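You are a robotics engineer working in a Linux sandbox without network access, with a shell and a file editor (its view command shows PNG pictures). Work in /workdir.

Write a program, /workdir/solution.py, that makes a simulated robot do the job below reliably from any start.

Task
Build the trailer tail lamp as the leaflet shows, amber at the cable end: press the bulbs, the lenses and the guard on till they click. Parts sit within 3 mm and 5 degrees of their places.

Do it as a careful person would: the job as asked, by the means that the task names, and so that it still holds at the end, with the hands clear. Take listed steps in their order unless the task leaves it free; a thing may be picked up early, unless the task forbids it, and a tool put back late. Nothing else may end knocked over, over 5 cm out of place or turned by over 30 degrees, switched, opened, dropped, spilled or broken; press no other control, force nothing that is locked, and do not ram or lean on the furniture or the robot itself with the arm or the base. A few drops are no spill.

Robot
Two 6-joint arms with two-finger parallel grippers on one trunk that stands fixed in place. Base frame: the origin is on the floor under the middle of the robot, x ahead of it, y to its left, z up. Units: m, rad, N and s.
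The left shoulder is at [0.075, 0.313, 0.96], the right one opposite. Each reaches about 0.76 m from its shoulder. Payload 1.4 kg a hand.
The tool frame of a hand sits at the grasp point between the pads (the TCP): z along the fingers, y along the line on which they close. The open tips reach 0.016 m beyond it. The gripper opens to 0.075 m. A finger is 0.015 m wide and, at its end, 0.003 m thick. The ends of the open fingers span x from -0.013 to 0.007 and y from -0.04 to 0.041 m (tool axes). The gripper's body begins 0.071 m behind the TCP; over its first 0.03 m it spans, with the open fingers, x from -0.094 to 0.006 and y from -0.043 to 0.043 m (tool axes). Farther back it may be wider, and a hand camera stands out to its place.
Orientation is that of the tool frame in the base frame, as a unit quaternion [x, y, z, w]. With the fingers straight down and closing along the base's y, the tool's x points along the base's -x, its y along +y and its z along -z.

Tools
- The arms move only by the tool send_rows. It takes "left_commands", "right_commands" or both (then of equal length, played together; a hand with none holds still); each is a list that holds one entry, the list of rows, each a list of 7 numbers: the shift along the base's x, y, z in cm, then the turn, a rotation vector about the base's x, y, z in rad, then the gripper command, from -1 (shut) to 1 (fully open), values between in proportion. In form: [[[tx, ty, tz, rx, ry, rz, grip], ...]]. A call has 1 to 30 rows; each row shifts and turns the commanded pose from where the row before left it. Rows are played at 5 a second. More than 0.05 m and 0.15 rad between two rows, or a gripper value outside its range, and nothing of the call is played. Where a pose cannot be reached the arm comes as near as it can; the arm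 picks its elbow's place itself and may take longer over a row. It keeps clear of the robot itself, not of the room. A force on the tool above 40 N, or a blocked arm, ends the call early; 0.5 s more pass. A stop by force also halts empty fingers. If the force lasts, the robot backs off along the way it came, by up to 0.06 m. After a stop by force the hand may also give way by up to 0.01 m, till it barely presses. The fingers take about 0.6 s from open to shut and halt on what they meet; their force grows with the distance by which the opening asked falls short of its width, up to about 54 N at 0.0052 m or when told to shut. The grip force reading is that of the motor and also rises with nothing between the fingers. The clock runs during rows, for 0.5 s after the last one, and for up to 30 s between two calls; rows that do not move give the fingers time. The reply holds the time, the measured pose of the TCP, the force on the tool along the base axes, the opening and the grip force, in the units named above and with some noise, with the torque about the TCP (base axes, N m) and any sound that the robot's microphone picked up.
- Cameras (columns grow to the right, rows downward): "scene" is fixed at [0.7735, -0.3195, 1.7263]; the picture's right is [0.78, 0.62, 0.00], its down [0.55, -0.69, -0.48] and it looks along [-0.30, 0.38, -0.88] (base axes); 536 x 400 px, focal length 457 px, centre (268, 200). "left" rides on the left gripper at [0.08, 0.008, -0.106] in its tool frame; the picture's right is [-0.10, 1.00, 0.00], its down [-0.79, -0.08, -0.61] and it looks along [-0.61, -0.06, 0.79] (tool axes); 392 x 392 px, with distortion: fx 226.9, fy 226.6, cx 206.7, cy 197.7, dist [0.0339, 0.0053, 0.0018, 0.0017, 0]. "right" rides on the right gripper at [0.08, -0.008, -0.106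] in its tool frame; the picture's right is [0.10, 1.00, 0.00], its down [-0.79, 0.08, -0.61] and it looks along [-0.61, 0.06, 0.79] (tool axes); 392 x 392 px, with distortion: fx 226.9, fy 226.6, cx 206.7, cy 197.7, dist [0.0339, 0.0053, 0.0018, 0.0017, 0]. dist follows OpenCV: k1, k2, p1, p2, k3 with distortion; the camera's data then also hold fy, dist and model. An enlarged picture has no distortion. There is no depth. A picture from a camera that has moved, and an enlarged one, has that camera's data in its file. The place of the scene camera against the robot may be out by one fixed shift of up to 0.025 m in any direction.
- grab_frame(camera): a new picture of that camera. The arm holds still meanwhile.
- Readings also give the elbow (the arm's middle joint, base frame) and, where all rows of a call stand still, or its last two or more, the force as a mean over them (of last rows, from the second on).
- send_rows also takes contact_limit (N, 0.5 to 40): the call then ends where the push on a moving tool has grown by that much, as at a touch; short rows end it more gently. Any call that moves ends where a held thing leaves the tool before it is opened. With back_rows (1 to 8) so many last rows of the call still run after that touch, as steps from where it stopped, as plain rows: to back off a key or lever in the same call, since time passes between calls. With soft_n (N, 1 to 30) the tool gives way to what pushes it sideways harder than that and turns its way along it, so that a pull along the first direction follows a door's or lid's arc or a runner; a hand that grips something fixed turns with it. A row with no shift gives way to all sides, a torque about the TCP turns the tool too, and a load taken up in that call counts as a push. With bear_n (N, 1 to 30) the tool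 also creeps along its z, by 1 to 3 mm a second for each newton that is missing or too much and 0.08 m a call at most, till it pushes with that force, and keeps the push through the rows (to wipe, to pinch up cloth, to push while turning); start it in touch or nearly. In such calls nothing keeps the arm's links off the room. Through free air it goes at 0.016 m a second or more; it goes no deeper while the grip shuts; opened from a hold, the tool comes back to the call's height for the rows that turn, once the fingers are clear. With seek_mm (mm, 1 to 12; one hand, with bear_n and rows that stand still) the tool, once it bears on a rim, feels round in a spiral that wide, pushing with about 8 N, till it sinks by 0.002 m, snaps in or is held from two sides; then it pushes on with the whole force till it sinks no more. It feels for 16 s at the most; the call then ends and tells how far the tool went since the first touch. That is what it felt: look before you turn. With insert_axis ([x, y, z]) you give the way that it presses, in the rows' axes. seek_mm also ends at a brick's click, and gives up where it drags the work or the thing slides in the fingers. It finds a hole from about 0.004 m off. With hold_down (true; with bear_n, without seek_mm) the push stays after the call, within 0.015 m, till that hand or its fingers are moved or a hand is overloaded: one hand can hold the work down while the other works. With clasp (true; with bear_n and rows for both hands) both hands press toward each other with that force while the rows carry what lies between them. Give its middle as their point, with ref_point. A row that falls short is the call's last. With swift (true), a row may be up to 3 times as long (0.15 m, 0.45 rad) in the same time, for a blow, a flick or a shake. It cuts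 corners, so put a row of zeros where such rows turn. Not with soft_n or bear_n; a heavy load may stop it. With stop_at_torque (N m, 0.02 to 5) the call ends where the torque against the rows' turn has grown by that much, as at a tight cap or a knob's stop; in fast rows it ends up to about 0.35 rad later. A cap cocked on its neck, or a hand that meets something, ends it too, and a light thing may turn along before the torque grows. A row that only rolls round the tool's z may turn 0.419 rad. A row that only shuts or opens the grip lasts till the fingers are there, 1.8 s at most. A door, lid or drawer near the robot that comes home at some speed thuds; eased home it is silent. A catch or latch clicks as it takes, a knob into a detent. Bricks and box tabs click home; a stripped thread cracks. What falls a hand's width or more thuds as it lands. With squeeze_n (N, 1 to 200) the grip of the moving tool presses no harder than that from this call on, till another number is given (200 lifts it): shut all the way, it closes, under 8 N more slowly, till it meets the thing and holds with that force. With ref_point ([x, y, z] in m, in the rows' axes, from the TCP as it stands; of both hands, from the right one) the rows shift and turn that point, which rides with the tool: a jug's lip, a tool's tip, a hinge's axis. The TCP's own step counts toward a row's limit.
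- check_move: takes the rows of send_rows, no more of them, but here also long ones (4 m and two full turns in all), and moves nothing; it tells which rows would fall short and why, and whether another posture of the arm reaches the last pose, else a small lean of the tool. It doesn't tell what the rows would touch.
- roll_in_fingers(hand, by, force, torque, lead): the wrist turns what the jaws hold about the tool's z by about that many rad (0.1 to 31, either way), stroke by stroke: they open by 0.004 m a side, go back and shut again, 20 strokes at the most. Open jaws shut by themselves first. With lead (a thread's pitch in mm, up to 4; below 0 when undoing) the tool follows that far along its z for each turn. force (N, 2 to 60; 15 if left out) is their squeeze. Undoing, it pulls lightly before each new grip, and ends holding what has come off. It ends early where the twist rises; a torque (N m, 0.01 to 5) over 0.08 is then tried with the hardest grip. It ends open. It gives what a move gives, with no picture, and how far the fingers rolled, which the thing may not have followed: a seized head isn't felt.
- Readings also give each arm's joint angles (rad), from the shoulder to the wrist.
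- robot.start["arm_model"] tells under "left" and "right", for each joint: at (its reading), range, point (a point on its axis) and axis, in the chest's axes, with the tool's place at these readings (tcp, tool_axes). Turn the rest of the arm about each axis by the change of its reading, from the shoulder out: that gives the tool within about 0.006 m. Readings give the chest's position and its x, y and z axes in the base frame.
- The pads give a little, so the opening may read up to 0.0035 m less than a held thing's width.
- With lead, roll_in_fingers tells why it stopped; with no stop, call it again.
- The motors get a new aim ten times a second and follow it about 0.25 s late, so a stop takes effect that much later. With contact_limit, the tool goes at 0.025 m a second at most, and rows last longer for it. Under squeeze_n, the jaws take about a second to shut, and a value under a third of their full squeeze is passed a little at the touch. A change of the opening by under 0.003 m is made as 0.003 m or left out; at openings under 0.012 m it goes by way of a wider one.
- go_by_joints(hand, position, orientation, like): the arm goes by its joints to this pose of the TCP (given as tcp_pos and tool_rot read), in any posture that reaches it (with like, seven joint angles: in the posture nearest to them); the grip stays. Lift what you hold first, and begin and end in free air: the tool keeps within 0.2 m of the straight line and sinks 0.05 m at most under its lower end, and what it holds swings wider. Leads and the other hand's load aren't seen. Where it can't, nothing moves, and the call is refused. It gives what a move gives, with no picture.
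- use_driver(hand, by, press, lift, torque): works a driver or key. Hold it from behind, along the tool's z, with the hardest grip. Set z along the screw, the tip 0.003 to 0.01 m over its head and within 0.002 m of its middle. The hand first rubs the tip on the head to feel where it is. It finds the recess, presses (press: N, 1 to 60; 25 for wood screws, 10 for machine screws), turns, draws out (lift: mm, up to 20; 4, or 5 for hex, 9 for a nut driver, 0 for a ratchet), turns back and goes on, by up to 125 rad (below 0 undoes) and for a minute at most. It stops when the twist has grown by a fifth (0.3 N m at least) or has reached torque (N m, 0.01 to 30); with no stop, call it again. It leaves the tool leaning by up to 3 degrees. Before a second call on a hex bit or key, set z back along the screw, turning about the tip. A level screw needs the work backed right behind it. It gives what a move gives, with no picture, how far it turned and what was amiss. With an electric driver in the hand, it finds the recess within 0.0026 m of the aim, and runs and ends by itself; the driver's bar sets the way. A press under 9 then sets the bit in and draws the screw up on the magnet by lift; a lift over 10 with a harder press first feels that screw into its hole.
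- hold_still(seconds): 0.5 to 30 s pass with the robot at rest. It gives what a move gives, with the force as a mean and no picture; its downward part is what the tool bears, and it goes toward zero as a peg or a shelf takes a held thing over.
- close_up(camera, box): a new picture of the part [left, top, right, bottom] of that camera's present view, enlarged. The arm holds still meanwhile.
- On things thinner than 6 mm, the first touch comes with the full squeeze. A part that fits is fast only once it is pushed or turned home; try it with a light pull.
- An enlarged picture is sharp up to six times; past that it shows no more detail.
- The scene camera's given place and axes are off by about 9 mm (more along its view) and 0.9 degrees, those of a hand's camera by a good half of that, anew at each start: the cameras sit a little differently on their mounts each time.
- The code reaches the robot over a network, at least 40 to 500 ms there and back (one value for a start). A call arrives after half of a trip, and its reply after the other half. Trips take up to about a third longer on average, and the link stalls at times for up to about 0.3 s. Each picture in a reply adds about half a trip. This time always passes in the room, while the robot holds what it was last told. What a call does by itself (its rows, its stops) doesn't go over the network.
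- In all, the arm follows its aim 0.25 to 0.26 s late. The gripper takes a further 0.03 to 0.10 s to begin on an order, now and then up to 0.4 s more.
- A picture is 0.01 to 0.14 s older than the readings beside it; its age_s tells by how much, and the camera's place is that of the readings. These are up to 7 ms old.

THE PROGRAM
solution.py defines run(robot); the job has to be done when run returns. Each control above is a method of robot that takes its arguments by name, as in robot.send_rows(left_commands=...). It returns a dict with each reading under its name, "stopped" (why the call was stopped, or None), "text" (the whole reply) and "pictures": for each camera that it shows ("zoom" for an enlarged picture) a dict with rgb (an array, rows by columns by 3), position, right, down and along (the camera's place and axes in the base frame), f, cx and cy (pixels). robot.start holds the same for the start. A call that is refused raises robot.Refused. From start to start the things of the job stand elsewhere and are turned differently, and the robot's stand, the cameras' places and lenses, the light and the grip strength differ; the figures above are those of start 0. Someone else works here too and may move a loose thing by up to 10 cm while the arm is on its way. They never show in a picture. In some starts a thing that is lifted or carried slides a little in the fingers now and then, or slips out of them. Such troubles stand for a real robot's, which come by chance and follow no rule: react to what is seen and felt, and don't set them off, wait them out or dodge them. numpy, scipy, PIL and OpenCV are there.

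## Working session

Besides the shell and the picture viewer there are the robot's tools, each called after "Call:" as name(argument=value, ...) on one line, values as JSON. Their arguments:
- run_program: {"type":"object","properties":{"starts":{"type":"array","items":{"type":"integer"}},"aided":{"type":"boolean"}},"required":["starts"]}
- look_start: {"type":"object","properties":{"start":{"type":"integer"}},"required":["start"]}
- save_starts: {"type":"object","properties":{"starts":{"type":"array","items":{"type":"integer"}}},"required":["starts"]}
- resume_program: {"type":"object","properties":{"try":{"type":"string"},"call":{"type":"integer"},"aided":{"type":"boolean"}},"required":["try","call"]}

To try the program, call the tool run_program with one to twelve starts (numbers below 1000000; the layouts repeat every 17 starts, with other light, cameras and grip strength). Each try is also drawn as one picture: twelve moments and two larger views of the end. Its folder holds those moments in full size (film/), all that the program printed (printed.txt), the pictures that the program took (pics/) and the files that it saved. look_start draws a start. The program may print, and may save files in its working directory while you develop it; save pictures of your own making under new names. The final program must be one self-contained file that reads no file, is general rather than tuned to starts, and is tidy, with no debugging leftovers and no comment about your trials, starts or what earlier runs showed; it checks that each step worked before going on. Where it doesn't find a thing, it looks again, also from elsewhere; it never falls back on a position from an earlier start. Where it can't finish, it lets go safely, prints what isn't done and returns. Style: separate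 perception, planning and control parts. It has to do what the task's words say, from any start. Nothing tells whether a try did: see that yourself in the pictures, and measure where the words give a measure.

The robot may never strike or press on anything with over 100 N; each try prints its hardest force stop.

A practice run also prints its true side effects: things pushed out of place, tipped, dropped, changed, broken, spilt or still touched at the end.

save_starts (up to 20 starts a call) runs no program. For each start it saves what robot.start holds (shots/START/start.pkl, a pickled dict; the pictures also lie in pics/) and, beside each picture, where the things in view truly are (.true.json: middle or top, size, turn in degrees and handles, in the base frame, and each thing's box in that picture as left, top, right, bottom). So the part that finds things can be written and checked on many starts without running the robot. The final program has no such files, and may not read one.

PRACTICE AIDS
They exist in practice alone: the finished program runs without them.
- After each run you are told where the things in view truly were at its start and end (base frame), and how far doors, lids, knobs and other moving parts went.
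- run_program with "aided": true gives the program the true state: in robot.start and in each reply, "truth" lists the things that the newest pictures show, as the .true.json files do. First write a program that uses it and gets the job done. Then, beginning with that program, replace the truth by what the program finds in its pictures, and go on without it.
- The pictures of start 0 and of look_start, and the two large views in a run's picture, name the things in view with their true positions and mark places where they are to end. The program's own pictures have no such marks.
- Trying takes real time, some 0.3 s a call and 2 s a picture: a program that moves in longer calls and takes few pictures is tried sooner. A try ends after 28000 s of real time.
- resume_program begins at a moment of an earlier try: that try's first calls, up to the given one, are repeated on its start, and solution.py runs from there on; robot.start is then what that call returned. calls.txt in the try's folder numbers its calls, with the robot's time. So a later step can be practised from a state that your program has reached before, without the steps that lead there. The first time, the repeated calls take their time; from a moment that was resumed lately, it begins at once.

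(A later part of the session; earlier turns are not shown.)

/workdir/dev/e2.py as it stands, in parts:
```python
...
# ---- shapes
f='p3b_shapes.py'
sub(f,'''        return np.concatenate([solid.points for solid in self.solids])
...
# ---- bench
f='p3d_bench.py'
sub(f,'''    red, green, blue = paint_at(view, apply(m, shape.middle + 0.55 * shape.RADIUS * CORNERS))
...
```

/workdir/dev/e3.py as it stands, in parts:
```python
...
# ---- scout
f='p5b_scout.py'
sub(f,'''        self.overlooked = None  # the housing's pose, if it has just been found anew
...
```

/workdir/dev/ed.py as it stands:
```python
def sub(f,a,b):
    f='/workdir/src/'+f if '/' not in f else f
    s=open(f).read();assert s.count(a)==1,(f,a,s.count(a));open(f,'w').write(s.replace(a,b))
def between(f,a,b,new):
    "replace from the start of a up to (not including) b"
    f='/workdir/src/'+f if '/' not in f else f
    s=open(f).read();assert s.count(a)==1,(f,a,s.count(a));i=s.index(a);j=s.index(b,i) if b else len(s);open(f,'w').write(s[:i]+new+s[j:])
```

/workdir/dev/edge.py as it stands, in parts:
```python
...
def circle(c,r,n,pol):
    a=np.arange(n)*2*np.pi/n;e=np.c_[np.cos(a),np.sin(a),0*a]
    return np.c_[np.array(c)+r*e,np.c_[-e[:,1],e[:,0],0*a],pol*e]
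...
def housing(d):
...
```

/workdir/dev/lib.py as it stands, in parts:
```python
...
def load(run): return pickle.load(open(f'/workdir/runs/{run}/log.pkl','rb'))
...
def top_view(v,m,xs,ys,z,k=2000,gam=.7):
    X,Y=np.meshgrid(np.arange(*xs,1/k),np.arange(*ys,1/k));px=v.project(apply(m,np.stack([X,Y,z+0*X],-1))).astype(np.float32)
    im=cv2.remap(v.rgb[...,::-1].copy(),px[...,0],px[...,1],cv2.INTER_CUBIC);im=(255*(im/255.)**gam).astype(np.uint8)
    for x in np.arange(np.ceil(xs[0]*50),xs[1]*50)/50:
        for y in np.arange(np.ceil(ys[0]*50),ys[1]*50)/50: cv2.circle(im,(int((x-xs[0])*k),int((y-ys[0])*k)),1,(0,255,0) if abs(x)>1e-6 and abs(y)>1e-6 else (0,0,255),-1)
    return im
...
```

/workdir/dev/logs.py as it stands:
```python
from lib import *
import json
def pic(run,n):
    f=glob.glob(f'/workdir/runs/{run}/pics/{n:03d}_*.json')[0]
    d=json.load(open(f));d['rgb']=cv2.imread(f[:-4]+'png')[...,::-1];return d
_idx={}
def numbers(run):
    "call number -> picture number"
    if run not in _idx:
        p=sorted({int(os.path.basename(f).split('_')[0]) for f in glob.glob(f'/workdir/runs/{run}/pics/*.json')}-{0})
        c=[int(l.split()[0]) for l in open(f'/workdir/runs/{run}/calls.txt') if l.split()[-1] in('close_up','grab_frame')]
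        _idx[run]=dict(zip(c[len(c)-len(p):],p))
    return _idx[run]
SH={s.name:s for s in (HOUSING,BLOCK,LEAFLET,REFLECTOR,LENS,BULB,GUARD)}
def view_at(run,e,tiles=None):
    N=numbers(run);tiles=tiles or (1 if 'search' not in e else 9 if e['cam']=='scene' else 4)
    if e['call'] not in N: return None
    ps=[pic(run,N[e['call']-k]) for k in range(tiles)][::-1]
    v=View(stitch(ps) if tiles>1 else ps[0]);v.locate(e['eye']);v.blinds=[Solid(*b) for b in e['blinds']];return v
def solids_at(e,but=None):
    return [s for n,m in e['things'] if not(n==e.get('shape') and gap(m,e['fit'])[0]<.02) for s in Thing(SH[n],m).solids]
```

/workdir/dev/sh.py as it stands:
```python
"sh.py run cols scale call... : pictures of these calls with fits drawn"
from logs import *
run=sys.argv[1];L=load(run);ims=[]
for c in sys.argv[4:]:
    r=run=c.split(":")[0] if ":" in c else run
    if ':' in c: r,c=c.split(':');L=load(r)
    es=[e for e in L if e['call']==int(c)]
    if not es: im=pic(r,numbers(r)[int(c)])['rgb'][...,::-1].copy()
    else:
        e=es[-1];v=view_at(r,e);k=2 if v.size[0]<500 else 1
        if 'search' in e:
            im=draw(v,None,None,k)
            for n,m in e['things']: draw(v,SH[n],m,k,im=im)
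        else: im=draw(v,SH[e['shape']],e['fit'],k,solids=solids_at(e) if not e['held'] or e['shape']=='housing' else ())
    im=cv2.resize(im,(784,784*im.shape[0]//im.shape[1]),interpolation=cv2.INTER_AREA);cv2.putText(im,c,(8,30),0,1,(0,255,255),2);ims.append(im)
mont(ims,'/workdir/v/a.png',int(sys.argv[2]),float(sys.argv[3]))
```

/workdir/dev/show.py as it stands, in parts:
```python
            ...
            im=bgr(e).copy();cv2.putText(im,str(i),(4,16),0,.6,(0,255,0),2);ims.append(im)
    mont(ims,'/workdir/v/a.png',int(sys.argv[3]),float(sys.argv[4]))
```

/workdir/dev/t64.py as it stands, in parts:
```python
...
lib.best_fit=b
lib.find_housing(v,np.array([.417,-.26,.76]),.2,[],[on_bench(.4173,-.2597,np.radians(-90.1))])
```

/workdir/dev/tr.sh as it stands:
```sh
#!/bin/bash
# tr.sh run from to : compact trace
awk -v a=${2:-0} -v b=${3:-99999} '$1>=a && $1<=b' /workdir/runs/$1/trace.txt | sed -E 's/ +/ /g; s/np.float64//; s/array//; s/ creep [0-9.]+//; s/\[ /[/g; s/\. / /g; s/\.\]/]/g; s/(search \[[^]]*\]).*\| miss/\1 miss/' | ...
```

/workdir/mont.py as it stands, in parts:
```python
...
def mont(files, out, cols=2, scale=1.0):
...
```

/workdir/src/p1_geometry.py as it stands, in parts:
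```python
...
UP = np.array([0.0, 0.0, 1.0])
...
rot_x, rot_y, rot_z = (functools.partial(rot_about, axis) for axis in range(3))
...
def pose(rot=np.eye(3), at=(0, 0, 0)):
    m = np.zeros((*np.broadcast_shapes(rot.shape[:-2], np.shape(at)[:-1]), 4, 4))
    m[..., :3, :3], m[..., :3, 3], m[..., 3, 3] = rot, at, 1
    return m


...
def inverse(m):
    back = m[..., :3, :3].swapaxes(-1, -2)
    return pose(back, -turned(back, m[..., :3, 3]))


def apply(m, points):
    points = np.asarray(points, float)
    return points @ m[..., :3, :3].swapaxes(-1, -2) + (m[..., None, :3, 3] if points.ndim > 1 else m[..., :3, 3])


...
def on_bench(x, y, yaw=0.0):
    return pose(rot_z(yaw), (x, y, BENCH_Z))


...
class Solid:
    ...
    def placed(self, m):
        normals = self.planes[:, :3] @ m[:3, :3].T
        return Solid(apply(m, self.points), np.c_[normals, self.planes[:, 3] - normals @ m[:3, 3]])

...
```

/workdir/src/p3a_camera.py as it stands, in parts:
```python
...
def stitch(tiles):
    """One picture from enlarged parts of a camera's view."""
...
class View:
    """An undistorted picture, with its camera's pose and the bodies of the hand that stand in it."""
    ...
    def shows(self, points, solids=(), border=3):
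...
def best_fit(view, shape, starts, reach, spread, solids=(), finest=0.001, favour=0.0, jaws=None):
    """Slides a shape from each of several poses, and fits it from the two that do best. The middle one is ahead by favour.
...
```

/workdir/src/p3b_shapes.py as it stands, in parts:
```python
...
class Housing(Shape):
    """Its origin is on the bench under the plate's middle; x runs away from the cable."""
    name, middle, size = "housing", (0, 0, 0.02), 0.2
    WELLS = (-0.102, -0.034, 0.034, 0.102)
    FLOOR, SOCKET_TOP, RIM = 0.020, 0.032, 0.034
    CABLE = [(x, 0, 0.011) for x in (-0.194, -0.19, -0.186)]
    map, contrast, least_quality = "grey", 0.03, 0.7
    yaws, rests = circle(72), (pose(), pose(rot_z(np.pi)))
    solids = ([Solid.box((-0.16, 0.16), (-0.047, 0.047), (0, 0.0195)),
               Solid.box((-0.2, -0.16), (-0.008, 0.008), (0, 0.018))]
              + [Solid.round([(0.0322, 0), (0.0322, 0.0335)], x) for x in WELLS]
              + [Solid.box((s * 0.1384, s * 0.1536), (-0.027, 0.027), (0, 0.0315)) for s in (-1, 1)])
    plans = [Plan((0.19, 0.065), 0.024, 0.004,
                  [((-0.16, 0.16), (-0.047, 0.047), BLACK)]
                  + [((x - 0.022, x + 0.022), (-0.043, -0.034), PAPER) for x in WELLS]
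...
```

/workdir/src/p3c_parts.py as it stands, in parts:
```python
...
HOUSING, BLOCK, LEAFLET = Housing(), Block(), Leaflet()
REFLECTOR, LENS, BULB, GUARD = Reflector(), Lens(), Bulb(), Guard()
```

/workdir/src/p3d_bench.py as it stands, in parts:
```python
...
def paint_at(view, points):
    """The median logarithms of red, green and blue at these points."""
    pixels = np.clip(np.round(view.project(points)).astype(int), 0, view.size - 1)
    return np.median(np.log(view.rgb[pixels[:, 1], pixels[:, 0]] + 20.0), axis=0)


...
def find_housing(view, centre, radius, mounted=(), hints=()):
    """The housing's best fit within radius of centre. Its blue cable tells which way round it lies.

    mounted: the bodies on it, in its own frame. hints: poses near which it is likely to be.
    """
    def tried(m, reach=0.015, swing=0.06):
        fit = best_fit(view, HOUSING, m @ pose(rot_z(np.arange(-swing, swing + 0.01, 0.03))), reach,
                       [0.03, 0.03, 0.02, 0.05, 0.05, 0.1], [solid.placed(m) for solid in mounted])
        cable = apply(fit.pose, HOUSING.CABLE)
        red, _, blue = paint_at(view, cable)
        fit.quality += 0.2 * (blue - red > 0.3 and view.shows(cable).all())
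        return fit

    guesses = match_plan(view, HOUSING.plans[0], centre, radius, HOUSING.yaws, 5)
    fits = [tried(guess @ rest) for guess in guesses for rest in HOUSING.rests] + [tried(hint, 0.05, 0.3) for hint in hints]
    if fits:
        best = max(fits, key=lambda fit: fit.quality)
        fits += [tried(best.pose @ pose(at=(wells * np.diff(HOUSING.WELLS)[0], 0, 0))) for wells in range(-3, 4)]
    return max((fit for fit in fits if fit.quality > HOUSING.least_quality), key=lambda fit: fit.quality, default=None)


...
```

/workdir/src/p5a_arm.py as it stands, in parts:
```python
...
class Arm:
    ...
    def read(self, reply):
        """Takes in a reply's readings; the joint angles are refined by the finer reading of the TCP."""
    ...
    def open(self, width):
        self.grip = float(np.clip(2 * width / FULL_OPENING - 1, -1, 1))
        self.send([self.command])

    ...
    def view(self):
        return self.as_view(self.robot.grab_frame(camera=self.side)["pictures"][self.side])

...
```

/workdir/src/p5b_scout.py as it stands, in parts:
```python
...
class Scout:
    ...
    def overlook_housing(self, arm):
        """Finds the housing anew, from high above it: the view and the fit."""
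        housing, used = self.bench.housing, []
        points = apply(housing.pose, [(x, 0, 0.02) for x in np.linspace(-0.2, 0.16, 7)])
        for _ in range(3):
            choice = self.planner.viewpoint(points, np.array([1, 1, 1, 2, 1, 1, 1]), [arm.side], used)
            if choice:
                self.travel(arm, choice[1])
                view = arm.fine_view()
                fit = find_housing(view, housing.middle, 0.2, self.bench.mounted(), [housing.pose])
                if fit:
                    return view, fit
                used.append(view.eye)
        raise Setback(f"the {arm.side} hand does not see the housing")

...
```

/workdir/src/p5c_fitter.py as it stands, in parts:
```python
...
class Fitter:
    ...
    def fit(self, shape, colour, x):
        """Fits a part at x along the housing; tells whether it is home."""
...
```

```bash
cd /workdir/dev; grep -n "hooks over" ../src/p4b_planner.py; export OMP_NUM_THREADS=1; cat > t67.py <<'EOF'
from logs import *
import re
cases=[]
for d in sorted(glob.glob('/workdir/runs/038_*')):
    run=os.path.basename(d);N=numbers(run)
    for l in open(d+'/trace.txt'):
        if 'find_housing' in l and 'None' not in l:
            c=int(l.split()[0]);nums=[float(x) for x in re.findall(r'-?\d+\.\d*',l.replace('float64',''))]
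            tiles=9 if c==min(int(x.split()[0]) for x in open(d+'/trace.txt') if 'find_housing' in x) else 4
            cases.append((run,c,tiles,nums))
ims=[];out=[]
for run,c,tiles,nums in cases:
    N=numbers(run);v=View(stitch([pic(run,N[c-k]) for k in range(tiles)][::-1]))
    m=on_bench(nums[1]/1000,nums[2]/1000,np.radians(nums[4]))
    if run.endswith('75') and c==19: m=on_bench(.3883,-.2778,np.radians(-90))
    f=best_fit(v,HOUSING,m@pose(rot_z(np.arange(-.06,.07,.03))),.03,[0.03,0.03,0.02,0.05,0.05,0.1])
    print(run,c,'%.2f'%f.quality)
    if f.quality<.7: continue
    out.append((run,c,tiles,f.pose))
    im=top_view(v,f.pose,(-.23,-.14),(-.03,.03),.011,2500,1);cv2.putText(im,run[-2:]+' %d'%c,(2,14),0,.5,(0,255,255),1);ims.append(im)
pickle.dump(out,open('/tmp/h.pkl','wb'))
mont(ims,'/workdir/v/a.png',6,1)
EOF
python3 t67.py | tr '\n' ';'
```

```text
67:# The finger hooks over the top's far edge. Where it falls short of that, it lies flat on the top, and partly slides.
038_start64 13 0.94;038_start64 19 0.90;038_start64 48 0.44;038_start66 12 0.83;038_start66 18 0.82;038_start66 47 0.16;038_start67 13 0.93;038_start67 19 0.84;038_start67 48 0.19;038_start70 13 0.91;038_start70 19 0.83;038_start70 48 0.89;038_start74 13 0.94;038_start74 19 0.92;038_start74 49 0.86;038_start75 13 0.90;038_start75 19 0.86;038_start75 49 0.88;038_start76 13 0.88;038_start76 19 0.90;038_start76 49 0.29;038_start77 13 0.92;038_start77 19 0.89;038_start77 48 0.16;038_start78 13 0.87;038_start78 19 0.90;038_start78 48 0.90;038_start79 13 0.90;038_start79 19 0.90;038_start79 47 0.83;
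```

View /workdir/v/a.png

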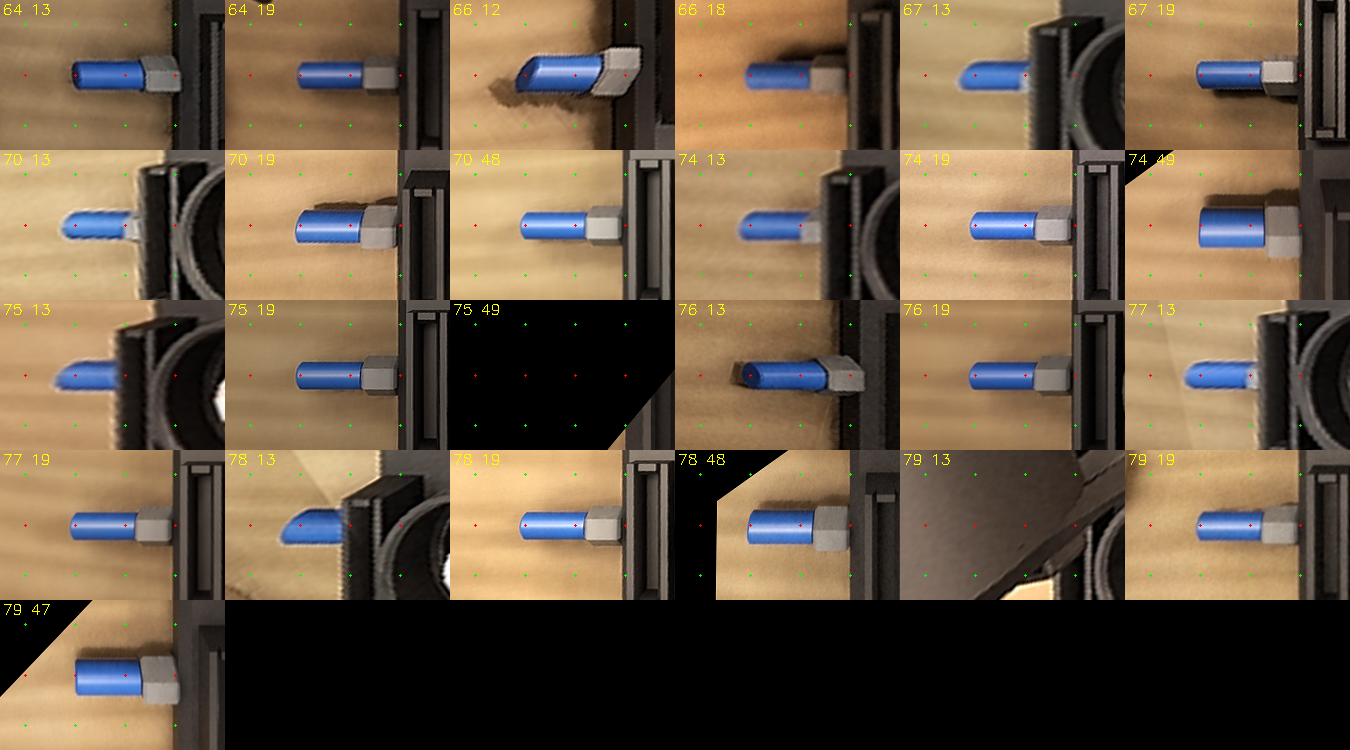

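```bash
cd /workdir; for f in runs/03[2348]_*/trace.txt; do awk -v n=$f '/CALIBRATE/{on=1;s=""} on&&/fit housing/{s=s" "$5} /model/&&on{on=0;print n, s}' $f; done | python3 -c "
import sys,numpy as np
R=[(np.median([float(x) for x in l.split()[1:]]),l.strip()) for l in sys.stdin]
R.sort();print(len(R))
for r in R[:8]: print(r)
"; grep -E "model" runs/038_start75/trace.txt | cut -c1-200; sed -n 75,125p src/p2_kinematics.py
```

```text
72
(np.float64(0.675), 'runs/038_start75/trace.txt  0.70 0.68 0.67 0.54 0.59 0.50 0.82 0.70 0.72 0.67')
(np.float64(0.73), 'runs/034_start72/trace.txt  0.80 0.77 0.74 0.79 0.68 0.65 0.71 0.72 0.70 0.84')
(np.float64(0.765), 'runs/034_start71/trace.txt  0.79 0.78 0.79 0.74 0.77 0.68 0.67 0.74 0.76 0.81')
(np.float64(0.785), 'runs/032_start50/trace.txt  0.80 0.79 0.71 0.74 0.89 0.76 0.87 0.74 0.78 0.83')
(np.float64(0.8), 'runs/033_start56/trace.txt  0.86 0.84 0.78 0.74 0.75 0.74 0.85 0.82 0.86 0.74')
(np.float64(0.815), 'runs/038_start79/trace.txt  0.86 0.84 0.79 0.89 0.72 0.79 0.91 0.87 0.67 0.74')
(np.float64(0.82), 'runs/032_start45/trace.txt  0.89 0.91 0.89 0.82 0.79 0.75 0.82 0.82 0.89 0.78')
(np.float64(0.82), 'runs/033_start53/trace.txt  0.88 0.78 0.76 0.64 0.82 0.86 0.85 0.66 0.82 0.84')
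  41   model 10 10 [ 0. -9.  5. 10. 19.  9.  6. -0.  8. 13.  2.  0.  2.  4. 10.  0. -4. -5.  4. -0.  0.]
  69   model 11 11 [  0.  13.  10.  30.  -9. -46.  -2.  -1.   0.  18. -66.   7.  11. -13.   4.   7.   4.  -2.  -2.   2.  -1.]

    def forget(self):
        self.sightings, self.ready = [], False
        self.adopt(np.zeros(len(self.SPREAD)))

    def adopt(self, x):
        self.x = x
        self.foot = pose(at=ARM_FOOT[self.side]) @ twist(x[9:15]) @ pose(at=-ARM_FOOT[self.side])
        self.mount = self.given_mount @ twist(x[15:21])

    def share_trunk(self, other):
        """Takes the trunk's place from the other arm's model."""
        moved = untwist(pose(at=-ARM_FOOT[self.side]) @ other.foot @ pose(at=ARM_FOOT[self.side]))
        self.adopt(np.r_[self.x[:9], moved, self.x[15:]])

    def offsets(self, q):
        return self.x[:6] + np.sin(link_pitches(q)) @ self.LEVERS * np.r_[0, self.x[6:9], 0, 0]

    def tcp(self, q):
        return self.foot @ forward(self.side, q + self.offsets(q))

    def camera(self, q):
        return self.tcp(q) @ self.mount

    def joints(self, m):
        """The readings at which the TCP truly has this pose."""
        q = backward(self.side, inverse(self.foot) @ m)
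        return q - self.offsets(q - self.x[:6])

    def learn(self, q, housing, seen, covariance):
        """Takes in that at readings q the housing had the pose seen in the camera's frame."""
        tcp = apply(inverse(self.camera(q) @ seen), self.tcp(q)[:3, 3])
        lever = np.eye(6)
        lever[:3, 3:] = np.cross(np.eye(3), tcp)
        unmodelled = lever @ np.diag([0.0005] * 3 + [0.002] * 3) ** 2 @ lever.T
        self.sightings.append((q, housing, seen, np.linalg.cholesky(np.linalg.inv(covariance + unmodelled)).T))
        self.adopt(least_squares(self.misfit, self.x, x_scale=self.SPREAD, max_nfev=8).x)

    def agreeing(self):
        """How many of the sightings the model explains."""
        return sum(gap(self.camera(q) @ seen, housing)[0] < 0.003 for q, housing, seen, _ in self.sightings)

    def misfit(self, x):
        self.adopt(x)
        q, housing, seen, weight = map(np.array, zip(*self.sightings))
        errors = turned(weight, untwist(inverse(self.camera(q) @ seen) @ housing))
        errors /= (1 + (errors ** 2).sum(1, keepdims=True) / 40) ** 0.25
        return np.r_[errors.ravel(), x / self.SPREAD]
```

```bash
cd /workdir/dev; export OMP_NUM_THREADS=1; cat > e.py <<'EOF'
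from ed import *
sub('p3b_shapes.py','    CABLE = [(x, 0, 0.011) for x in (-0.194, -0.19, -0.186)]\n','    CABLE = [*itertools.product((-0.195, -0.19, -0.185), (-0.0035, -0.002, 0, 0.002, 0.0035), [0.011])]\n    SPINE = [(x, 0, FLOOR) for x in np.linspace(-0.2, 0.16, 7)]\n'.replace('FLOOR','0.02'))
sub('p3d_bench.py','''        cable = apply(fit.pose, HOUSING.CABLE)
        red, _, blue = paint_at(view, cable)
        fit.quality += 0.2 * (blue - red > 0.3 and view.shows(cable).all())
        return fit
''','''        cable = apply(fit.pose, HOUSING.CABLE)
        red, _, blue = paint_at(view, cable)
        fit.quality += 0.2 * (blue - red > 0.3 and view.shows(cable).all())
        return fit

    def rank(fit):
        """The wells are all alike, so a fit that has some of them outside the picture may be off by whole wells."""
        return fit.quality + 0.3 * view.shows(apply(fit.pose, HOUSING.SPINE)).mean()
''')
sub('p3d_bench.py','HOUSING.least_quality), key=lambda fit: fit.quality, default=None)','HOUSING.least_quality), key=rank, default=None)')
sub('p5b_scout.py','points = apply(housing.pose, [(x, 0, 0.02) for x in np.linspace(-0.2, 0.16, 7)])','points = apply(housing.pose, HOUSING.SPINE)')
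EOF
python3 e.py; cat > t68.py <<'EOF'
from logs import *
import lib
for run,c,tiles,m in pickle.load(open('/tmp/h.pkl','rb')):
    N=numbers(run);v=View(stitch([pic(run,N[c-k]) for k in range(tiles)][::-1]));o=[]
    for d in (pose(),pose(at=(.068,0,0)),pose(at=(-.068,0,0)),pose(rot_z(np.pi))):
        f=best_fit(v,HOUSING,[m@d],.015,[0.03,0.03,0.02,0.05,0.05,0.1]);cb=apply(f.pose,HOUSING.CABLE);r,_,b=paint_at(v,cb)
        o.append('%.2f(%.2f)'%(f.quality+.2*(b-r>.3 and v.shows(cb).all())+.3*v.shows(apply(f.pose,HOUSING.SPINE)).mean(),b-r))
    print(run[-2:],c,*o)
EOF
python3 t68.py
```

```text
64 13 1.44(0.96) 1.00(-0.11) 1.02(-0.43) 1.08(-0.51)
64 19 1.36(0.84) 1.12(-0.19) 0.98(-0.55) 1.00(-0.10)
66 12 1.33(0.56) 0.92(-0.20) 0.94(-0.47) 0.93(-0.45)
66 18 1.32(0.78) 0.90(-0.32) 0.91(-0.66) 0.97(-0.61)
67 13 1.43(0.91) 1.01(-0.15) 1.00(-0.44) 0.99(-0.42)
67 19 1.34(0.82) 0.93(-0.18) 0.93(-0.60) 0.98(-0.52)
70 13 1.41(0.85) 0.99(-0.24) 0.98(-0.41) 1.07(-1.84)
70 19 1.32(0.78) 0.90(-0.19) 0.91(-0.52) 0.98(-0.52)
70 48 1.39(0.94) 1.01(-0.14) 0.94(-0.43) 1.01(-0.46)
74 13 1.44(0.78) 1.02(-0.17) 1.02(-0.50) 1.05(-0.51)
74 19 1.42(0.87) 1.04(-0.12) 0.95(-0.45) 1.02(-0.49)
74 49 1.36(0.53) 0.94(-0.17) 0.90(-0.50) 0.99(-0.31)
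75 13 1.40(0.69) 0.99(-0.25) 0.99(-0.49) 0.96(-0.52)
75 19 1.32(0.90) 1.09(-0.14) 0.92(-0.47) 0.95(-0.15)
75 49 1.13(-0.52) 0.95(-0.19) 1.02(-0.52) 0.92(-0.22)
76 13 1.38(0.90) 0.96(-0.15) 0.98(-0.55) 1.00(-0.57)
76 19 1.35(0.96) 1.08(-0.18) 0.94(-0.53) 0.94(-0.07)
77 13 1.42(0.99) 1.01(-0.20) 0.99(-0.41) 1.06(-0.43)
77 19 1.42(0.83) 1.03(-0.20) 0.95(-0.49) 1.00(-0.52)
78 13 1.37(0.83) 0.96(-0.22) 0.96(-0.48) 0.95(-0.46)
78 19 1.36(0.85) 1.10(-0.18) 0.94(-0.49) 0.95(-0.16)
78 48 1.40(0.59) 0.97(-0.18) 0.94(-0.49) 1.02(-0.40)
79 13 1.20(-0.28) 1.01(-0.21) 0.97(-0.23) 0.99(-0.54)
79 19 1.40(0.65) 0.98(-0.18) 0.98(-0.26) 0.98(-0.53)
79 47 1.33(0.62) 0.92(-0.11) 0.91(-0.44) 0.93(-0.15)
```

```bash
cd /workdir; W=210 dev/tr.sh 038_start64 462 520; echo; W=210 dev/tr.sh 038_start79 454 510
```

```text
 463 miss v 1.1/0.1 1.1/0.1
 463 shut 22.8
 465 fit bulb sup 0.84 q 0.83 [-0.5 0.3 1 ] [8 -17 -16]
 465 in hand [2 -0.8 -0.2 -18.4 18.8 -9.7]
 465 PUT right cost 0.4 tilt -31 az -111 at [491 -271 794] w 24
 468 scene guard 0.96 [0 0 -0.7]
 469 fit housing sup 0.76 q 0.73 [2 0.9 0.6] [-5 4 3]
 470 fit bulb sup 0.81 q 0.72 [0.4 0 1.3] [35 15 -3]
 470 in hand [2 -0.8 -0.2 -18.4 18.8 -9.7]
 474 miss 1.5/3.1 2.3/-1.4 0.5/1.1 |
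 474 fit bulb sup 0.76 q 0.80 [0.4 -0.1 -0.1] [19 -2 0]
 474 fit bulb sup 0.76 q 0.80 [0.4 -0.2 -0.3] [19 -2 2]
 474 in hand [2 -0.8 -0.2 -18.4 18.8 -9.7]
 477 miss v 0.5/1.4 0.5/-0.5 0.5/-0.5
 477 fit bulb sup 0.98 q 0.93 [0.3 -0.1 0.6] [31 3 -3]
 477 in hand [2 -0.8 -0.2 -18.4 18.8 -9.7]
 480 miss 0.5/-0.5 0.5/-0.5 0.5/-0.5
 480 PRESS right cost 0.1 tilt 8 az -51 at [493 -270 786] w 0
 482 scene guard 0.96 [-0.1 0.1 -0.5]
 483 fit housing sup 0.85 q 0.53 [0.4 -0.3 -0.3] [-3 1 0]
 484 shut 0.0
 494 miss 2.4/5.9 1.1/-0.3 0.9/0.4 1.3/-0.5 0.8/-0.1 |
 494 push 0.8,0.4,-6.9(-3,1,2) 1.0,0.6,-11.0(1,0,4) 0.7,1.0,-14.3(1,2,5) 1.3,1.7,-14.2(0,2,-2)
 495 PRESS right cost 0.1 tilt 8 az -46 at [494 -271 786] w 0
 497 scene guard 0.96 [-0.1 0.1 -0.6]
 498 fit housing sup 0.85 q 0.56 [-1.6 -0.5 0.2] [-3 4 -8]
 499 shut 0.0
 509 miss 2.9/11.6 1.4/-1.4 0.9/0.3 0.8/0.3 0.5/0.5 |
 509 push 1.3,0.3,-5.4(0,0,3) 0.4,2.2,-11.1(-2,0,3) 0.4,1.6,-13.8(-1,1,4) 0.9,2.2,-13.1(3,0,-1)
 510 !!! TAKE BACK
 510 FETCH None
 510 CLEAR None
 510 !!! LOST bulb [491.2 -271.4 786 ]
 510 !!! SETBACK no bulb for this place can be taken
 515 search [461 -245 760] miss ['bulbclear'] cpu 18
 520 search [462 -322 760] miss ['bulbclear'] cpu 17

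 454 miss 0.6/2.9(-3,2,10N) 5.8/2.8 5.8/2.8
 454 PRESS right cost 0.1 tilt 8 az -84 at [379 -400 786] w 0
 456 scene guard 0.83 [-1.5 -1.8 -0.4]
 457 fit housing sup 0.83 q 0.48 [2.7 -0.8 -0.2] [2 -3 -2]
 458 shut 0.0
 478 miss 2.9/3.3 1.2/0.2 0.7/0.4 |
 478 push 1.2,-0.5,-0.7(2,-1,6) 0.9,-0.8,-1.1(1,1,9) 0.7,-0.4,-1.5(-1,-0,11) 0.5,-0.1,-1.7(0,-1,13) 0.3,0.4,-2.0(-1,0,16) 0.2,-0.1,-2.3(0,0,18) -0.4,-0.3,-2.8(2,-0,21) -0.6,0.3,-3.0(-1,0,23) -1.7,1.4,-4.2(-0,-0
 479 PRESS right cost 0.1 tilt 8 az -84 at [382 -401 786] w 0
 481 scene guard 0.78 [-1.5 -1.3 -1.4]
 482 fit housing sup 0.82 q 0.48 [-0 -0.1 -0.2] [-0 -2 -0]
 483 shut 0.0
 491 miss 3.0/8.5 1.5/1.8 1.0/-0.3 0.2/1.0 |
 491 push -3.9,0.9,-6.0(-0,0,4) -4.6,0.4,-12.1(0,0,3) -4.4,1.2,-11.9(0,-0,-1)
 492 !!! TAKE BACK
 492 FETCH None
 492 CLEAR None
 492 !!! LOST bulb [381.7 -401.2 786 ]
 492 !!! SETBACK no bulb for this place can be taken
 498 search [338 -369 760] miss ['bulbclear'] cpu 19
 503 search [405 -326 760] miss ['bulbclear'] cpu 16
 508 search [343 -484 760] miss ['bulbclear'] cpu 16
```

```bash
cd /workdir; W=260 dev/tr.sh 038_start79 405 454; W=400 dev/tr.sh 038_start79 478 478;  cd dev; export OMP_NUM_THREADS=1; python3 sh.py 038_start64 4 0.5 474 477 483 498 038_start79:447 038_start79:451 038_start79:457 038_start79:482
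```

```text
 406 fit bulb sup 0.99 q 0.96 [-1.7 -0.2 -0 ] [-3 -0 -2]
 409 miss 1.2/0.6 0.4/-0.5 |
 409 fit bulb sup 1.00 q 0.96 [0 0.2 -0.1] [-2 -1 0]
 413 miss v 0.9/1.3 0.3/-0.9 0.3/-0.9
 413 shut 22.8
 415 fit bulb sup 1.00 q 0.94 [-1 0.8 1.1] [-3 -3 -4]
 415 in hand [0.9 0.1 1.5 5 11.2 -7.7]
 415 PUT right cost inf tilt 83 az 95 at [381 -401 794] w 24
 415 LAY right cost 3.4 tilt 5 az 120 at [482 -109 752] w 24
 418 scene guard 0.90 [-0.3 -0.5 -0.1]
 419 fit bulb sup 0.98 q 0.92 [-0.1 0.1 -0.7] [19 10 4]
 419 in hand [0.9 0.1 1.5 5 11.2 -7.7]
 427 miss 1.2/0.4 | v 1.1/1.8 1.1/1.7 1.2/1.6(-5,-2,3N) 1.1/1.6 1.3/0.8
 427 FETCH right cost 0.3 tilt -28 az 120 at [482 -109 752] w 24
 429 scene guard 0.85 [-0.4 -0.6 0 ]
 431 fit bulb sup 0.94 q 0.89 [-2.4 -1 -1.1] [-3 -2 45]
 433 miss 1.0/2.0 |
 433 fit bulb sup 0.97 q 0.90 [-0.2 0.2 -1.1] [-2 -1 -0]
 437 miss v 1.5/2.8 1.5/0.8 1.5/0.8
 437 shut 22.8
 439 fit bulb sup 0.92 q 0.88 [0.1 -0.1 0.5] [-4 -0 -11]
 439 in hand [1.1 0.1 0.1 6.6 -5.4 -8.4]
 439 PUT right cost 0.0 tilt 50 az -54 at [381 -401 794] w 24
 442 scene guard 0.86 [-0 -0.2 -0.5]
 443 fit housing sup 0.69 q 0.18 [-2.3 0.6 2.1] [19 3 4]
 444 fit bulb sup 0.92 q 0.84 [-0.3 0.3 -1.8] [-16 -2 0]
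 444 in hand [-0.7 0.1 -0.7 2.3 8.8 -2.8]
 446 miss 0.6/-0.3 |
 446 fit bulb sup 0.91 q 0.83 [-0.1 0 -0 ] [-4 0 0]
 446 in hand [-0.7 0.1 -0.7 2.3 8.8 -2.8]
 451 miss v 1.1/2.2 1.4/2.1(-3,2,8N) 2.6/2.3(-3,2,9N) 6.0/2.3(-3,2,10N)
 451 fit bulb sup 0.59 q 0.58 [0.1 -0.3 0.3] [10 13 0]
 451 fit bulb sup 0.96 q 0.78 [-0.8 0.8 0.2] [139 117 6]
 451 in hand [0 0 0 0 0 0]
 454 miss 0.6/2.9(-3,2,10N) 5.8/2.8 5.8/2.8
 454 PRESS right cost 0.1 tilt 8 az -84 at [379 -400 786] w 0
 478 miss 2.9/3.3 1.2/0.2 0.7/0.4 |
 478 push 1.2,-0.5,-0.7(2,-1,6) 0.9,-0.8,-1.1(1,1,9) 0.7,-0.4,-1.5(-1,-0,11) 0.5,-0.1,-1.7(0,-1,13) 0.3,0.4,-2.0(-1,0,16) 0.2,-0.1,-2.3(0,0,18) -0.4,-0.3,-2.8(2,-0,21) -0.6,0.3,-3.0(-1,0,23) -1.7,1.4,-4.2(-0,-0,24) -2.5,0.9,-6.2(-1,0,27) -3.1,0.5,-7.7(-1,1,27) -2.8,0.5,-7.8(-2,1,29) -2.4,0.6,-8.1(-4,1,32) -2.1,0.4,-8.3(-0,-0,33) -1.4,0.4,-8.4(-2,1,35) 3.7,-0.4,-1.0(-1,-0,5)Traceback (most recent call last):
  File "/workdir/dev/sh.py", line 8, in <module>
    if not es: im=pic(r,numbers(r)[int(c)])['rgb'][...,::-1].copy()
                        ~~~~~~~~~~^^^^^^^^
KeyError: 447
```

```bash
cd /workdir/dev; export OMP_NUM_THREADS=1; python3 sh.py 038_start64 4 0.5 474 477 483 498 038_start79:443 038_start79:446 038_start79:451 038_start79:457
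```

```text
(no output)
```

View /workdir/v/a.png

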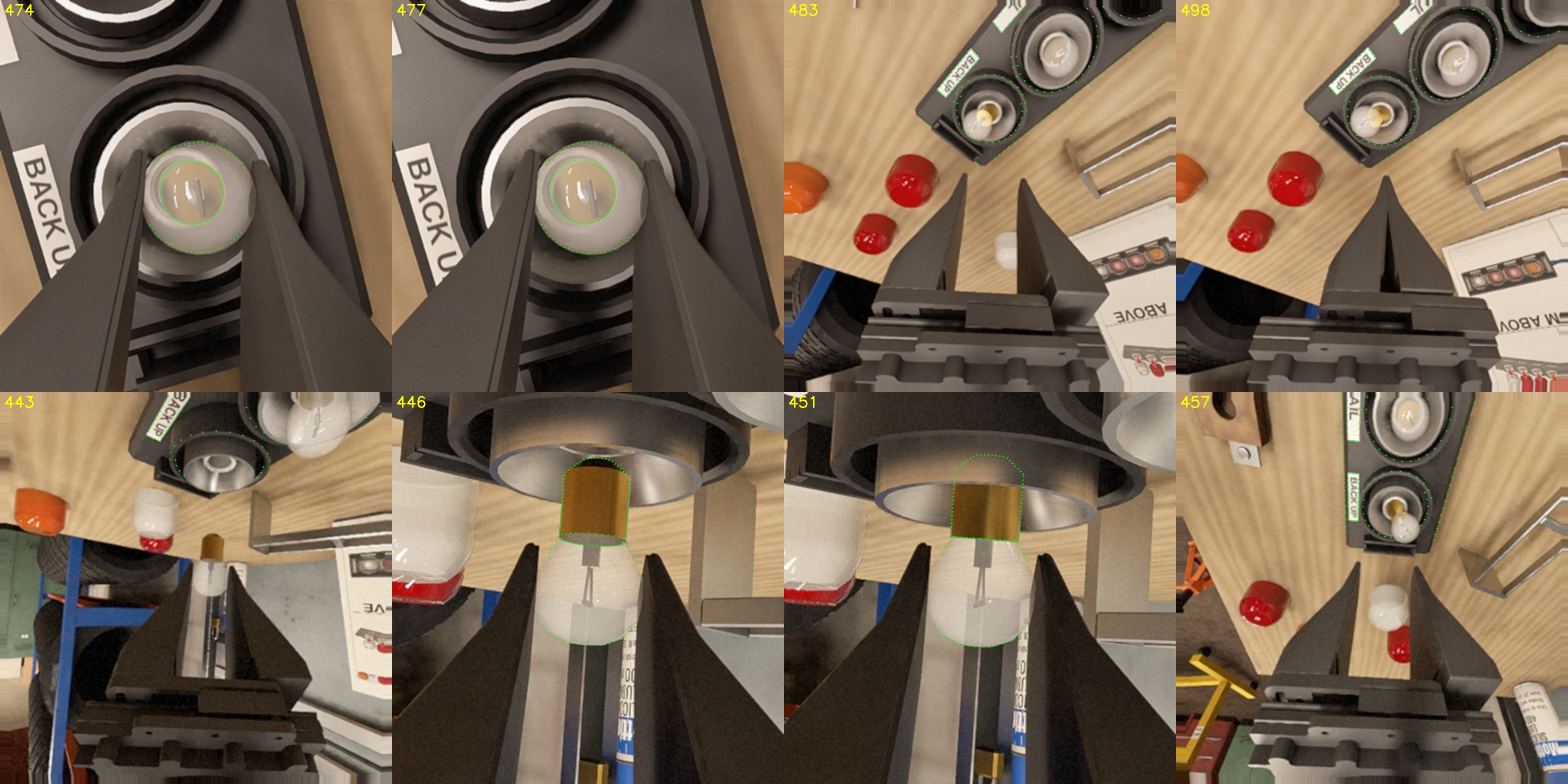

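```bash
cd /workdir/dev; export OMP_NUM_THREADS=1; cat > t69.py <<'EOF'
import glob,re,collections
R=collections.defaultdict(list)
for f in sorted(glob.glob('/workdir/runs/03[2348]_*/trace.txt')):
    L=open(f).read().splitlines();shape=None;put=False
    for i,l in enumerate(L):
        if '=== FIT' in l: shape=l.split()[3]
        if ' PUT ' in l: put=True;tilt=l.split('tilt')[1].split()[0]
        if ' LAY ' in l and 'None' not in l or ' ASIDE ' in l or 'FETCH' in l: put=False
        if put and 'miss' in l and ' v ' in l:
            last=l.split()[-1];s,a=map(float,last.split('(')[0].split('/'));put=False
            nxt=[x for x in L[i+1:i+40] if 'SETBACK' in x or 'FIT' in x or 'PRESS' in x or 'TAKE' in x]
            ref='SETBACK' in nxt[0] if nxt else False
            R[shape].append((s,a,ref,f.split('/')[3],l.split()[0],tilt,len(nxt)>1 and 'PRESS' in nxt[1] and 'PRESS' in nxt[0],l.split(' v ')[1]))
for k,v in R.items():
    print(k,len(v),'refused',sum(x[2] for x in v))
    for x in v:
        if not x[2] and (x[0]>3 or x[6] or k=='bulb' and x[1]>1.2): print('   ',x[3:])
import numpy as np
b=R['bulb'];t=np.array([int(x[5]) for x in b]);r=np.array([x[2] for x in b])
for lo,hi in((-40,-20),(-20,10),(10,40),(40,70)): print(lo,hi,((t>=lo)&(t<hi)).sum(),r[(t>=lo)&(t<hi)].sum())
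EOF
python3 t69.py
cat > t70.py <<'EOF'
from logs import *
WAYS=[pose(at=[UP*.003])]+[pose(rot_z(circle(16)))@pose(rot_y(np.radians(a)),(r,0,z)) for a,r,z in((20,.007,.004),(35,.012,.0026),(65,.013,.003))]
for d in sorted(glob.glob('/workdir/runs/038_*')):
    run=os.path.basename(d);L=load(run);T=open(d+'/trace.txt').read().splitlines();shape=None
    for i,l in enumerate(T):
        if '=== FIT' in l: shape=l.split()[3];x=float(l.split()[-2])
        if ' PRESS ' in l and shape=='bulb':
            c=int(next(x for x in T[i:] if 'fit housing' in x).split()[0]);e=[e for e in L if e['call']==c][0];v=view_at(run,e)
            seat=e['fit']@pose(at=(x,0,.046))
            sol=[s.placed(e['fit']) for s in HOUSING.solids];o=[]
            for w in WAYS:
                f=best_fit(v,BULB,seat@w,.002,[.001]*3+[.03]*3,sol);p=apply(inverse(seat),f.pose[:3,3])
                o.append('%.2f(%.0f,%.0f)'%(f.quality,np.hypot(*p[:2])*1000,p[2]*1000))
            print(run[-2:],c,*o)
EOF
python3 t70.py
```

```text
reflector 142 refused 1
    ('032_start36', '205', '22', False, '1.8/5.3 2.6/1.1 2.5/1.1 4.1/1.2')
bulb 150 refused 14
    ('032_start36', '367', '50', False, '1.5/2.1 1.4/1.8 1.4/1.6 1.5/1.3')
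    ('032_start36', '464', '50', False, '0.8/1.6 0.7/1.6 0.7/1.3 0.7/1.3')
    ('032_start50', '247', '50', False, '0.9/2.0 1.0/1.9(1,2,7N) 1.2/1.8(0,2,9N) 1.1/1.8(-2,2,9N)')
    ('032_start50', '385', '50', False, '0.4/2.5 0.5/1.6 0.7/1.4 1.7/1.3(-2,3,6N)')
    ('033_start51', '295', '45', False, '0.9/1.9 0.9/1.7(-2,2,5N) 1.8/1.5(-2,2,6N) 2.7/1.8(-2,2,8N)')
    ('033_start52', '341', '50', False, '0.4/2.1 0.4/1.9(-2,1,6N) 0.3/1.7(-3,1,7N) 0.6/1.7(-2,2,8N)')
    ('033_start52', '405', '54', False, '0.2/1.5(-2,2,6N) 0.5/1.4(-3,1,7N) 2.2/1.6(-2,1,7N) 3.1/1.2(-2,1,6N)')
    ('033_start52', '473', '50', False, '0.7/2.4(-3,3,7N) 1.3/2.3(-2,2,8N) 3.9/1.9(-5,1,10N) 3.9/1.9(-5,1,10N)')
    ('033_start53', '295', '50', False, '0.3/2.5 0.6/2.3(1,6,5N) 0.4/2.2 0.4/1.9(0,4,5N)')
    ('033_start53', '446', '50', True, '0.3/2.2 0.4/2.0 0.5/1.7(-4,-1,5N) 0.6/1.7(-4,-0,6N)')
    ('033_start54', '279', '54', False, '0.2/2.0 0.5/1.5 0.2/1.4(-2,2,6N) 0.5/1.3')
    ('033_start55', '239', '50', False, '0.8/2.4 0.5/2.0 0.5/1.9 0.4/1.9')
    ('033_start55', '290', '54', False, '0.5/2.4 0.9/2.3(-4,-1,6N) 2.1/2.2(-3,-1,8N) 3.1/2.0(-2,-0,8N)')
    ('033_start55', '356', '50', False, '0.6/1.5 0.7/1.5(-3,1,6N) 0.9/1.3(-3,1,7N) 1.5/1.4(-3,2,7N)')
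    ('033_start56', '313', '45', False, '1.8/3.2(-1,1,6N) 1.7/2.8(-0,2,7N) 0.5/1.6(-1,2,6N) 0.6/1.3(-1,2,8N)')
    ('033_start58', '419', '50', False, '0.2/2.3(-2,2,6N) 1.1/2.2(-2,1,8N) 3.5/2.1(-3,1,8N) 3.5/2.1(-3,1,8N)')
    ('034_start61', '240', '50', False, '0.4/1.3 0.3/1.3 0.3/1.3 0.3/1.3')
    ('034_start61', '325', '54', False, '1.4/2.4 1.4/2.3 1.8/1.6(-2,1,7N) 2.3/1.7(-2,2,7N)')
    ('034_start63', '444', '50', False, '0.6/1.9 0.5/1.8 0.7/1.7 2.1/1.9(-1,2,6N)')
    ('034_start64', '368', '54', False, '0.0/2.3 0.7/2.5 0.7/1.8 0.8/1.8(-4,4,5N)')
    ('034_start65', '322', '54', False, '0.9/1.5 1.4/1.6 1.7/1.7(-2,1,6N) 3.3/1.6')
    ('034_start65', '362', '50', True, '0.5/0.5 0.5/0.5')
    ('034_start66', '303', '50', False, '2.2/3.6 3.8/2.4 3.8/2.4')
    ('034_start68', '333', '45', False, '0.8/1.8 0.7/1.8(-2,2,6N) 0.6/1.5(-3,3,7N) 1.0/1.5(-4,3,9N)')
    ('034_start69', '497', '50', False, '2.1/2.0(-2,0,6N) 3.8/1.9(-1,2,6N) 3.8/1.9(-1,2,6N)')
    ('034_start70', '251', '54', False, '1.2/2.0 1.3/1.7 1.9/1.8 2.1/1.6(-3,-2,6N)')
    ('034_start70', '303', '50', False, '0.6/2.8 0.5/2.6 0.7/2.2 0.7/1.9(-4,-5,4N)')
    ('034_start71', '429', '50', False, '0.7/1.9 0.6/1.8 1.0/1.7(-2,3,8N) 2.7/1.7(-3,4,7N)')
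    ('034_start72', '266', '50', False, '0.5/1.8 0.6/1.6 0.7/1.6 0.7/1.5')
    ('034_start72', '314', '54', False, '0.8/2.0 1.0/1.9 1.0/1.7(-3,1,6N) 1.2/1.6(-2,-0,7N)')
    ('038_start64', '354', '15', True, '0.3/1.1 0.4/0.5 0.4/0.5')
    ('038_start64', '432', '54', False, '0.5/2.3 0.6/2.1 0.6/2.0 0.7/1.7(-2,5,5N)')
    ('038_start64', '477', '-31', True, '0.5/1.4 0.5/-0.5 0.5/-0.5')
    ('038_start66', '245', '54', False, '0.2/2.4 0.2/2.3 0.4/2.1 0.7/2.0(-3,-1,7N)')
    ('038_start67', '391', '50', False, '0.6/1.6 0.6/1.4 0.4/1.3(-1,2,6N) 0.9/1.4(-2,2,6N)')
    ('038_start67', '461', '50', False, '1.8/2.9 1.9/2.6 1.8/2.5(-2,-1,6N) 2.0/2.4(-3,-0,8N)')
    ('038_start70', '235', '54', False, '0.7/4.9 1.1/4.2 2.6/2.1(-3,-2,5N) 2.6/2.1(-3,-2,5N)')
    ('038_start70', '286', '50', False, '0.9/1.8 1.0/1.7 1.1/1.5(1,6,3N) 1.1/1.4(2,6,5N)')
    ('038_start70', '359', '50', False, '1.1/2.2 1.3/2.0 2.0/2.0 2.2/2.0')
    ('038_start77', '348', '54', False, '1.3/2.0 1.3/1.9(-0,1,6N) 1.4/1.8(-0,2,7N) 2.5/1.8(-1,2,6N)')
    ('038_start78', '416', '50', False, '0.7/2.1(-3,1,6N) 0.6/2.0(-2,2,8N) 0.9/2.0(-3,2,9N) 2.6/2.1(-4,2,10N)')
    ('038_start79', '381', '54', False, '0.9/2.3 0.6/2.2(-4,2,8N) 1.0/2.2(-3,3,9N) 2.9/2.1(-3,2,9N)')
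    ('038_start79', '451', '50', True, '1.1/2.2 1.4/2.1(-3,2,8N) 2.6/2.3(-3,2,9N) 6.0/2.3(-3,2,10N)')
lens 140 refused 14
    ('032_start50', '644', '50', False, '3.4/0.3 3.4/0.3')
guard 33 refused 4
    ('034_start72', '673', '9', True, '0.1/1.1 0.2/1.0 0.2/1.0')
    ('038_start76', '680', '9', False, '1.0/3.5 3.1/0.5 3.1/0.5')
-40 -20 11 0
-20 10 0 0
10 40 21 0
40 70 118 14
64 316 0.75(0,3) 0.67(5,6) 0.48(12,3) 0.52(12,4)
64 363 0.59(0,3) 0.45(4,2) 0.49(14,2) 0.39(12,3)
64 387 0.58(1,2) 0.51(7,4) 0.51(14,2) 0.33(12,3)
64 441 0.66(1,2) 0.49(6,4) 0.52(11,3) 0.37(12,4)
64 483 0.41(2,2) 0.77(9,5) 0.68(10,2) 0.57(10,2)
64 498 0.40(2,2) 0.52(7,3) 0.79(12,2) 0.53(12,2)
66 254 0.72(0,3) 0.52(6,5) 0.59(11,3) 0.55(14,2)
66 323 0.73(0,3) 0.61(6,4) 0.64(10,3) 0.45(14,2)
66 385 0.67(0,3) 0.59(6,4) 0.66(11,3) 0.47(14,2)
66 453 0.68(0,3) 0.58(7,4) 0.61(11,3) 0.44(14,2)
67 243 0.73(1,3) 0.59(5,5) 0.50(11,3) 0.55(13,3)
67 332 0.74(1,2) 0.58(5,4) 0.54(13,3) 0.44(13,3)
67 397 0.71(1,3) 0.54(4,5) 0.55(11,3) 0.45(13,3)
67 468 0.75(0,3) 0.57(6,4) 0.60(10,3) 0.46(12,3)
70 244 0.70(1,3) 0.53(4,5) 0.51(10,3) 0.51(11,4)
70 295 0.66(1,2) 0.52(5,3) 0.53(14,2) 0.43(12,2)
70 368 0.67(0,2) 0.48(5,5) 0.57(14,2) 0.38(12,3)
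70 435 0.55(0,3) 0.46(7,4) 0.48(14,2) 0.36(12,6)
74 221 0.74(1,3) 0.57(4,5) 0.50(11,3) 0.61(13,4)
74 263 0.68(1,2) 0.53(6,4) 0.52(11,3) 0.46(13,2)
74 303 0.75(0,3) 0.56(6,4) 0.55(11,3) 0.47(13,3)
74 367 0.71(1,2) 0.53(6,4) 0.57(11,3) 0.42(13,3)
76 222 0.75(1,3) 0.54(4,5) 0.50(11,3) 0.49(12,4)
76 262 0.72(1,2) 0.52(6,4) 0.56(11,3) 0.46(13,3)
76 372 0.69(1,2) 0.50(6,4) 0.50(11,3) 0.41(13,3)
76 457 0.68(1,2) 0.54(6,4) 0.55(11,3) 0.43(13,3)
77 259 0.71(0,3) 0.54(4,5) 0.48(10,3) 0.54(13,3)
77 308 0.69(2,2) 0.52(6,4) 0.54(11,2) 0.45(14,2)
77 354 0.69(1,2) 0.50(6,5) 0.52(13,2) 0.42(12,4)
77 399 0.69(1,2) 0.48(6,4) 0.48(13,2) 0.42(13,4)
78 267 0.82(1,3) 0.62(4,5) 0.56(11,3) 0.58(13,4)
78 310 0.73(0,3) 0.50(6,5) 0.53(10,3) 0.42(12,3)
78 356 0.70(1,2) 0.49(7,4) 0.56(11,3) 0.44(13,3)
78 422 0.72(0,2) 0.50(6,4) 0.52(11,3) 0.44(13,3)
79 298 0.74(0,3) 0.60(4,5) 0.49(11,3) 0.56(13,4)
79 343 0.66(1,2) 0.51(6,4) 0.54(11,3) 0.43(12,4)
79 387 0.70(1,2) 0.48(6,4) 0.51(11,3) 0.41(12,4)
79 457 0.42(1,2) 0.57(7,3) 0.80(12,3) 0.74(13,3)
79 482 0.43(2,2) 0.58(8,3) 0.80(13,3) 0.71(13,2)
```

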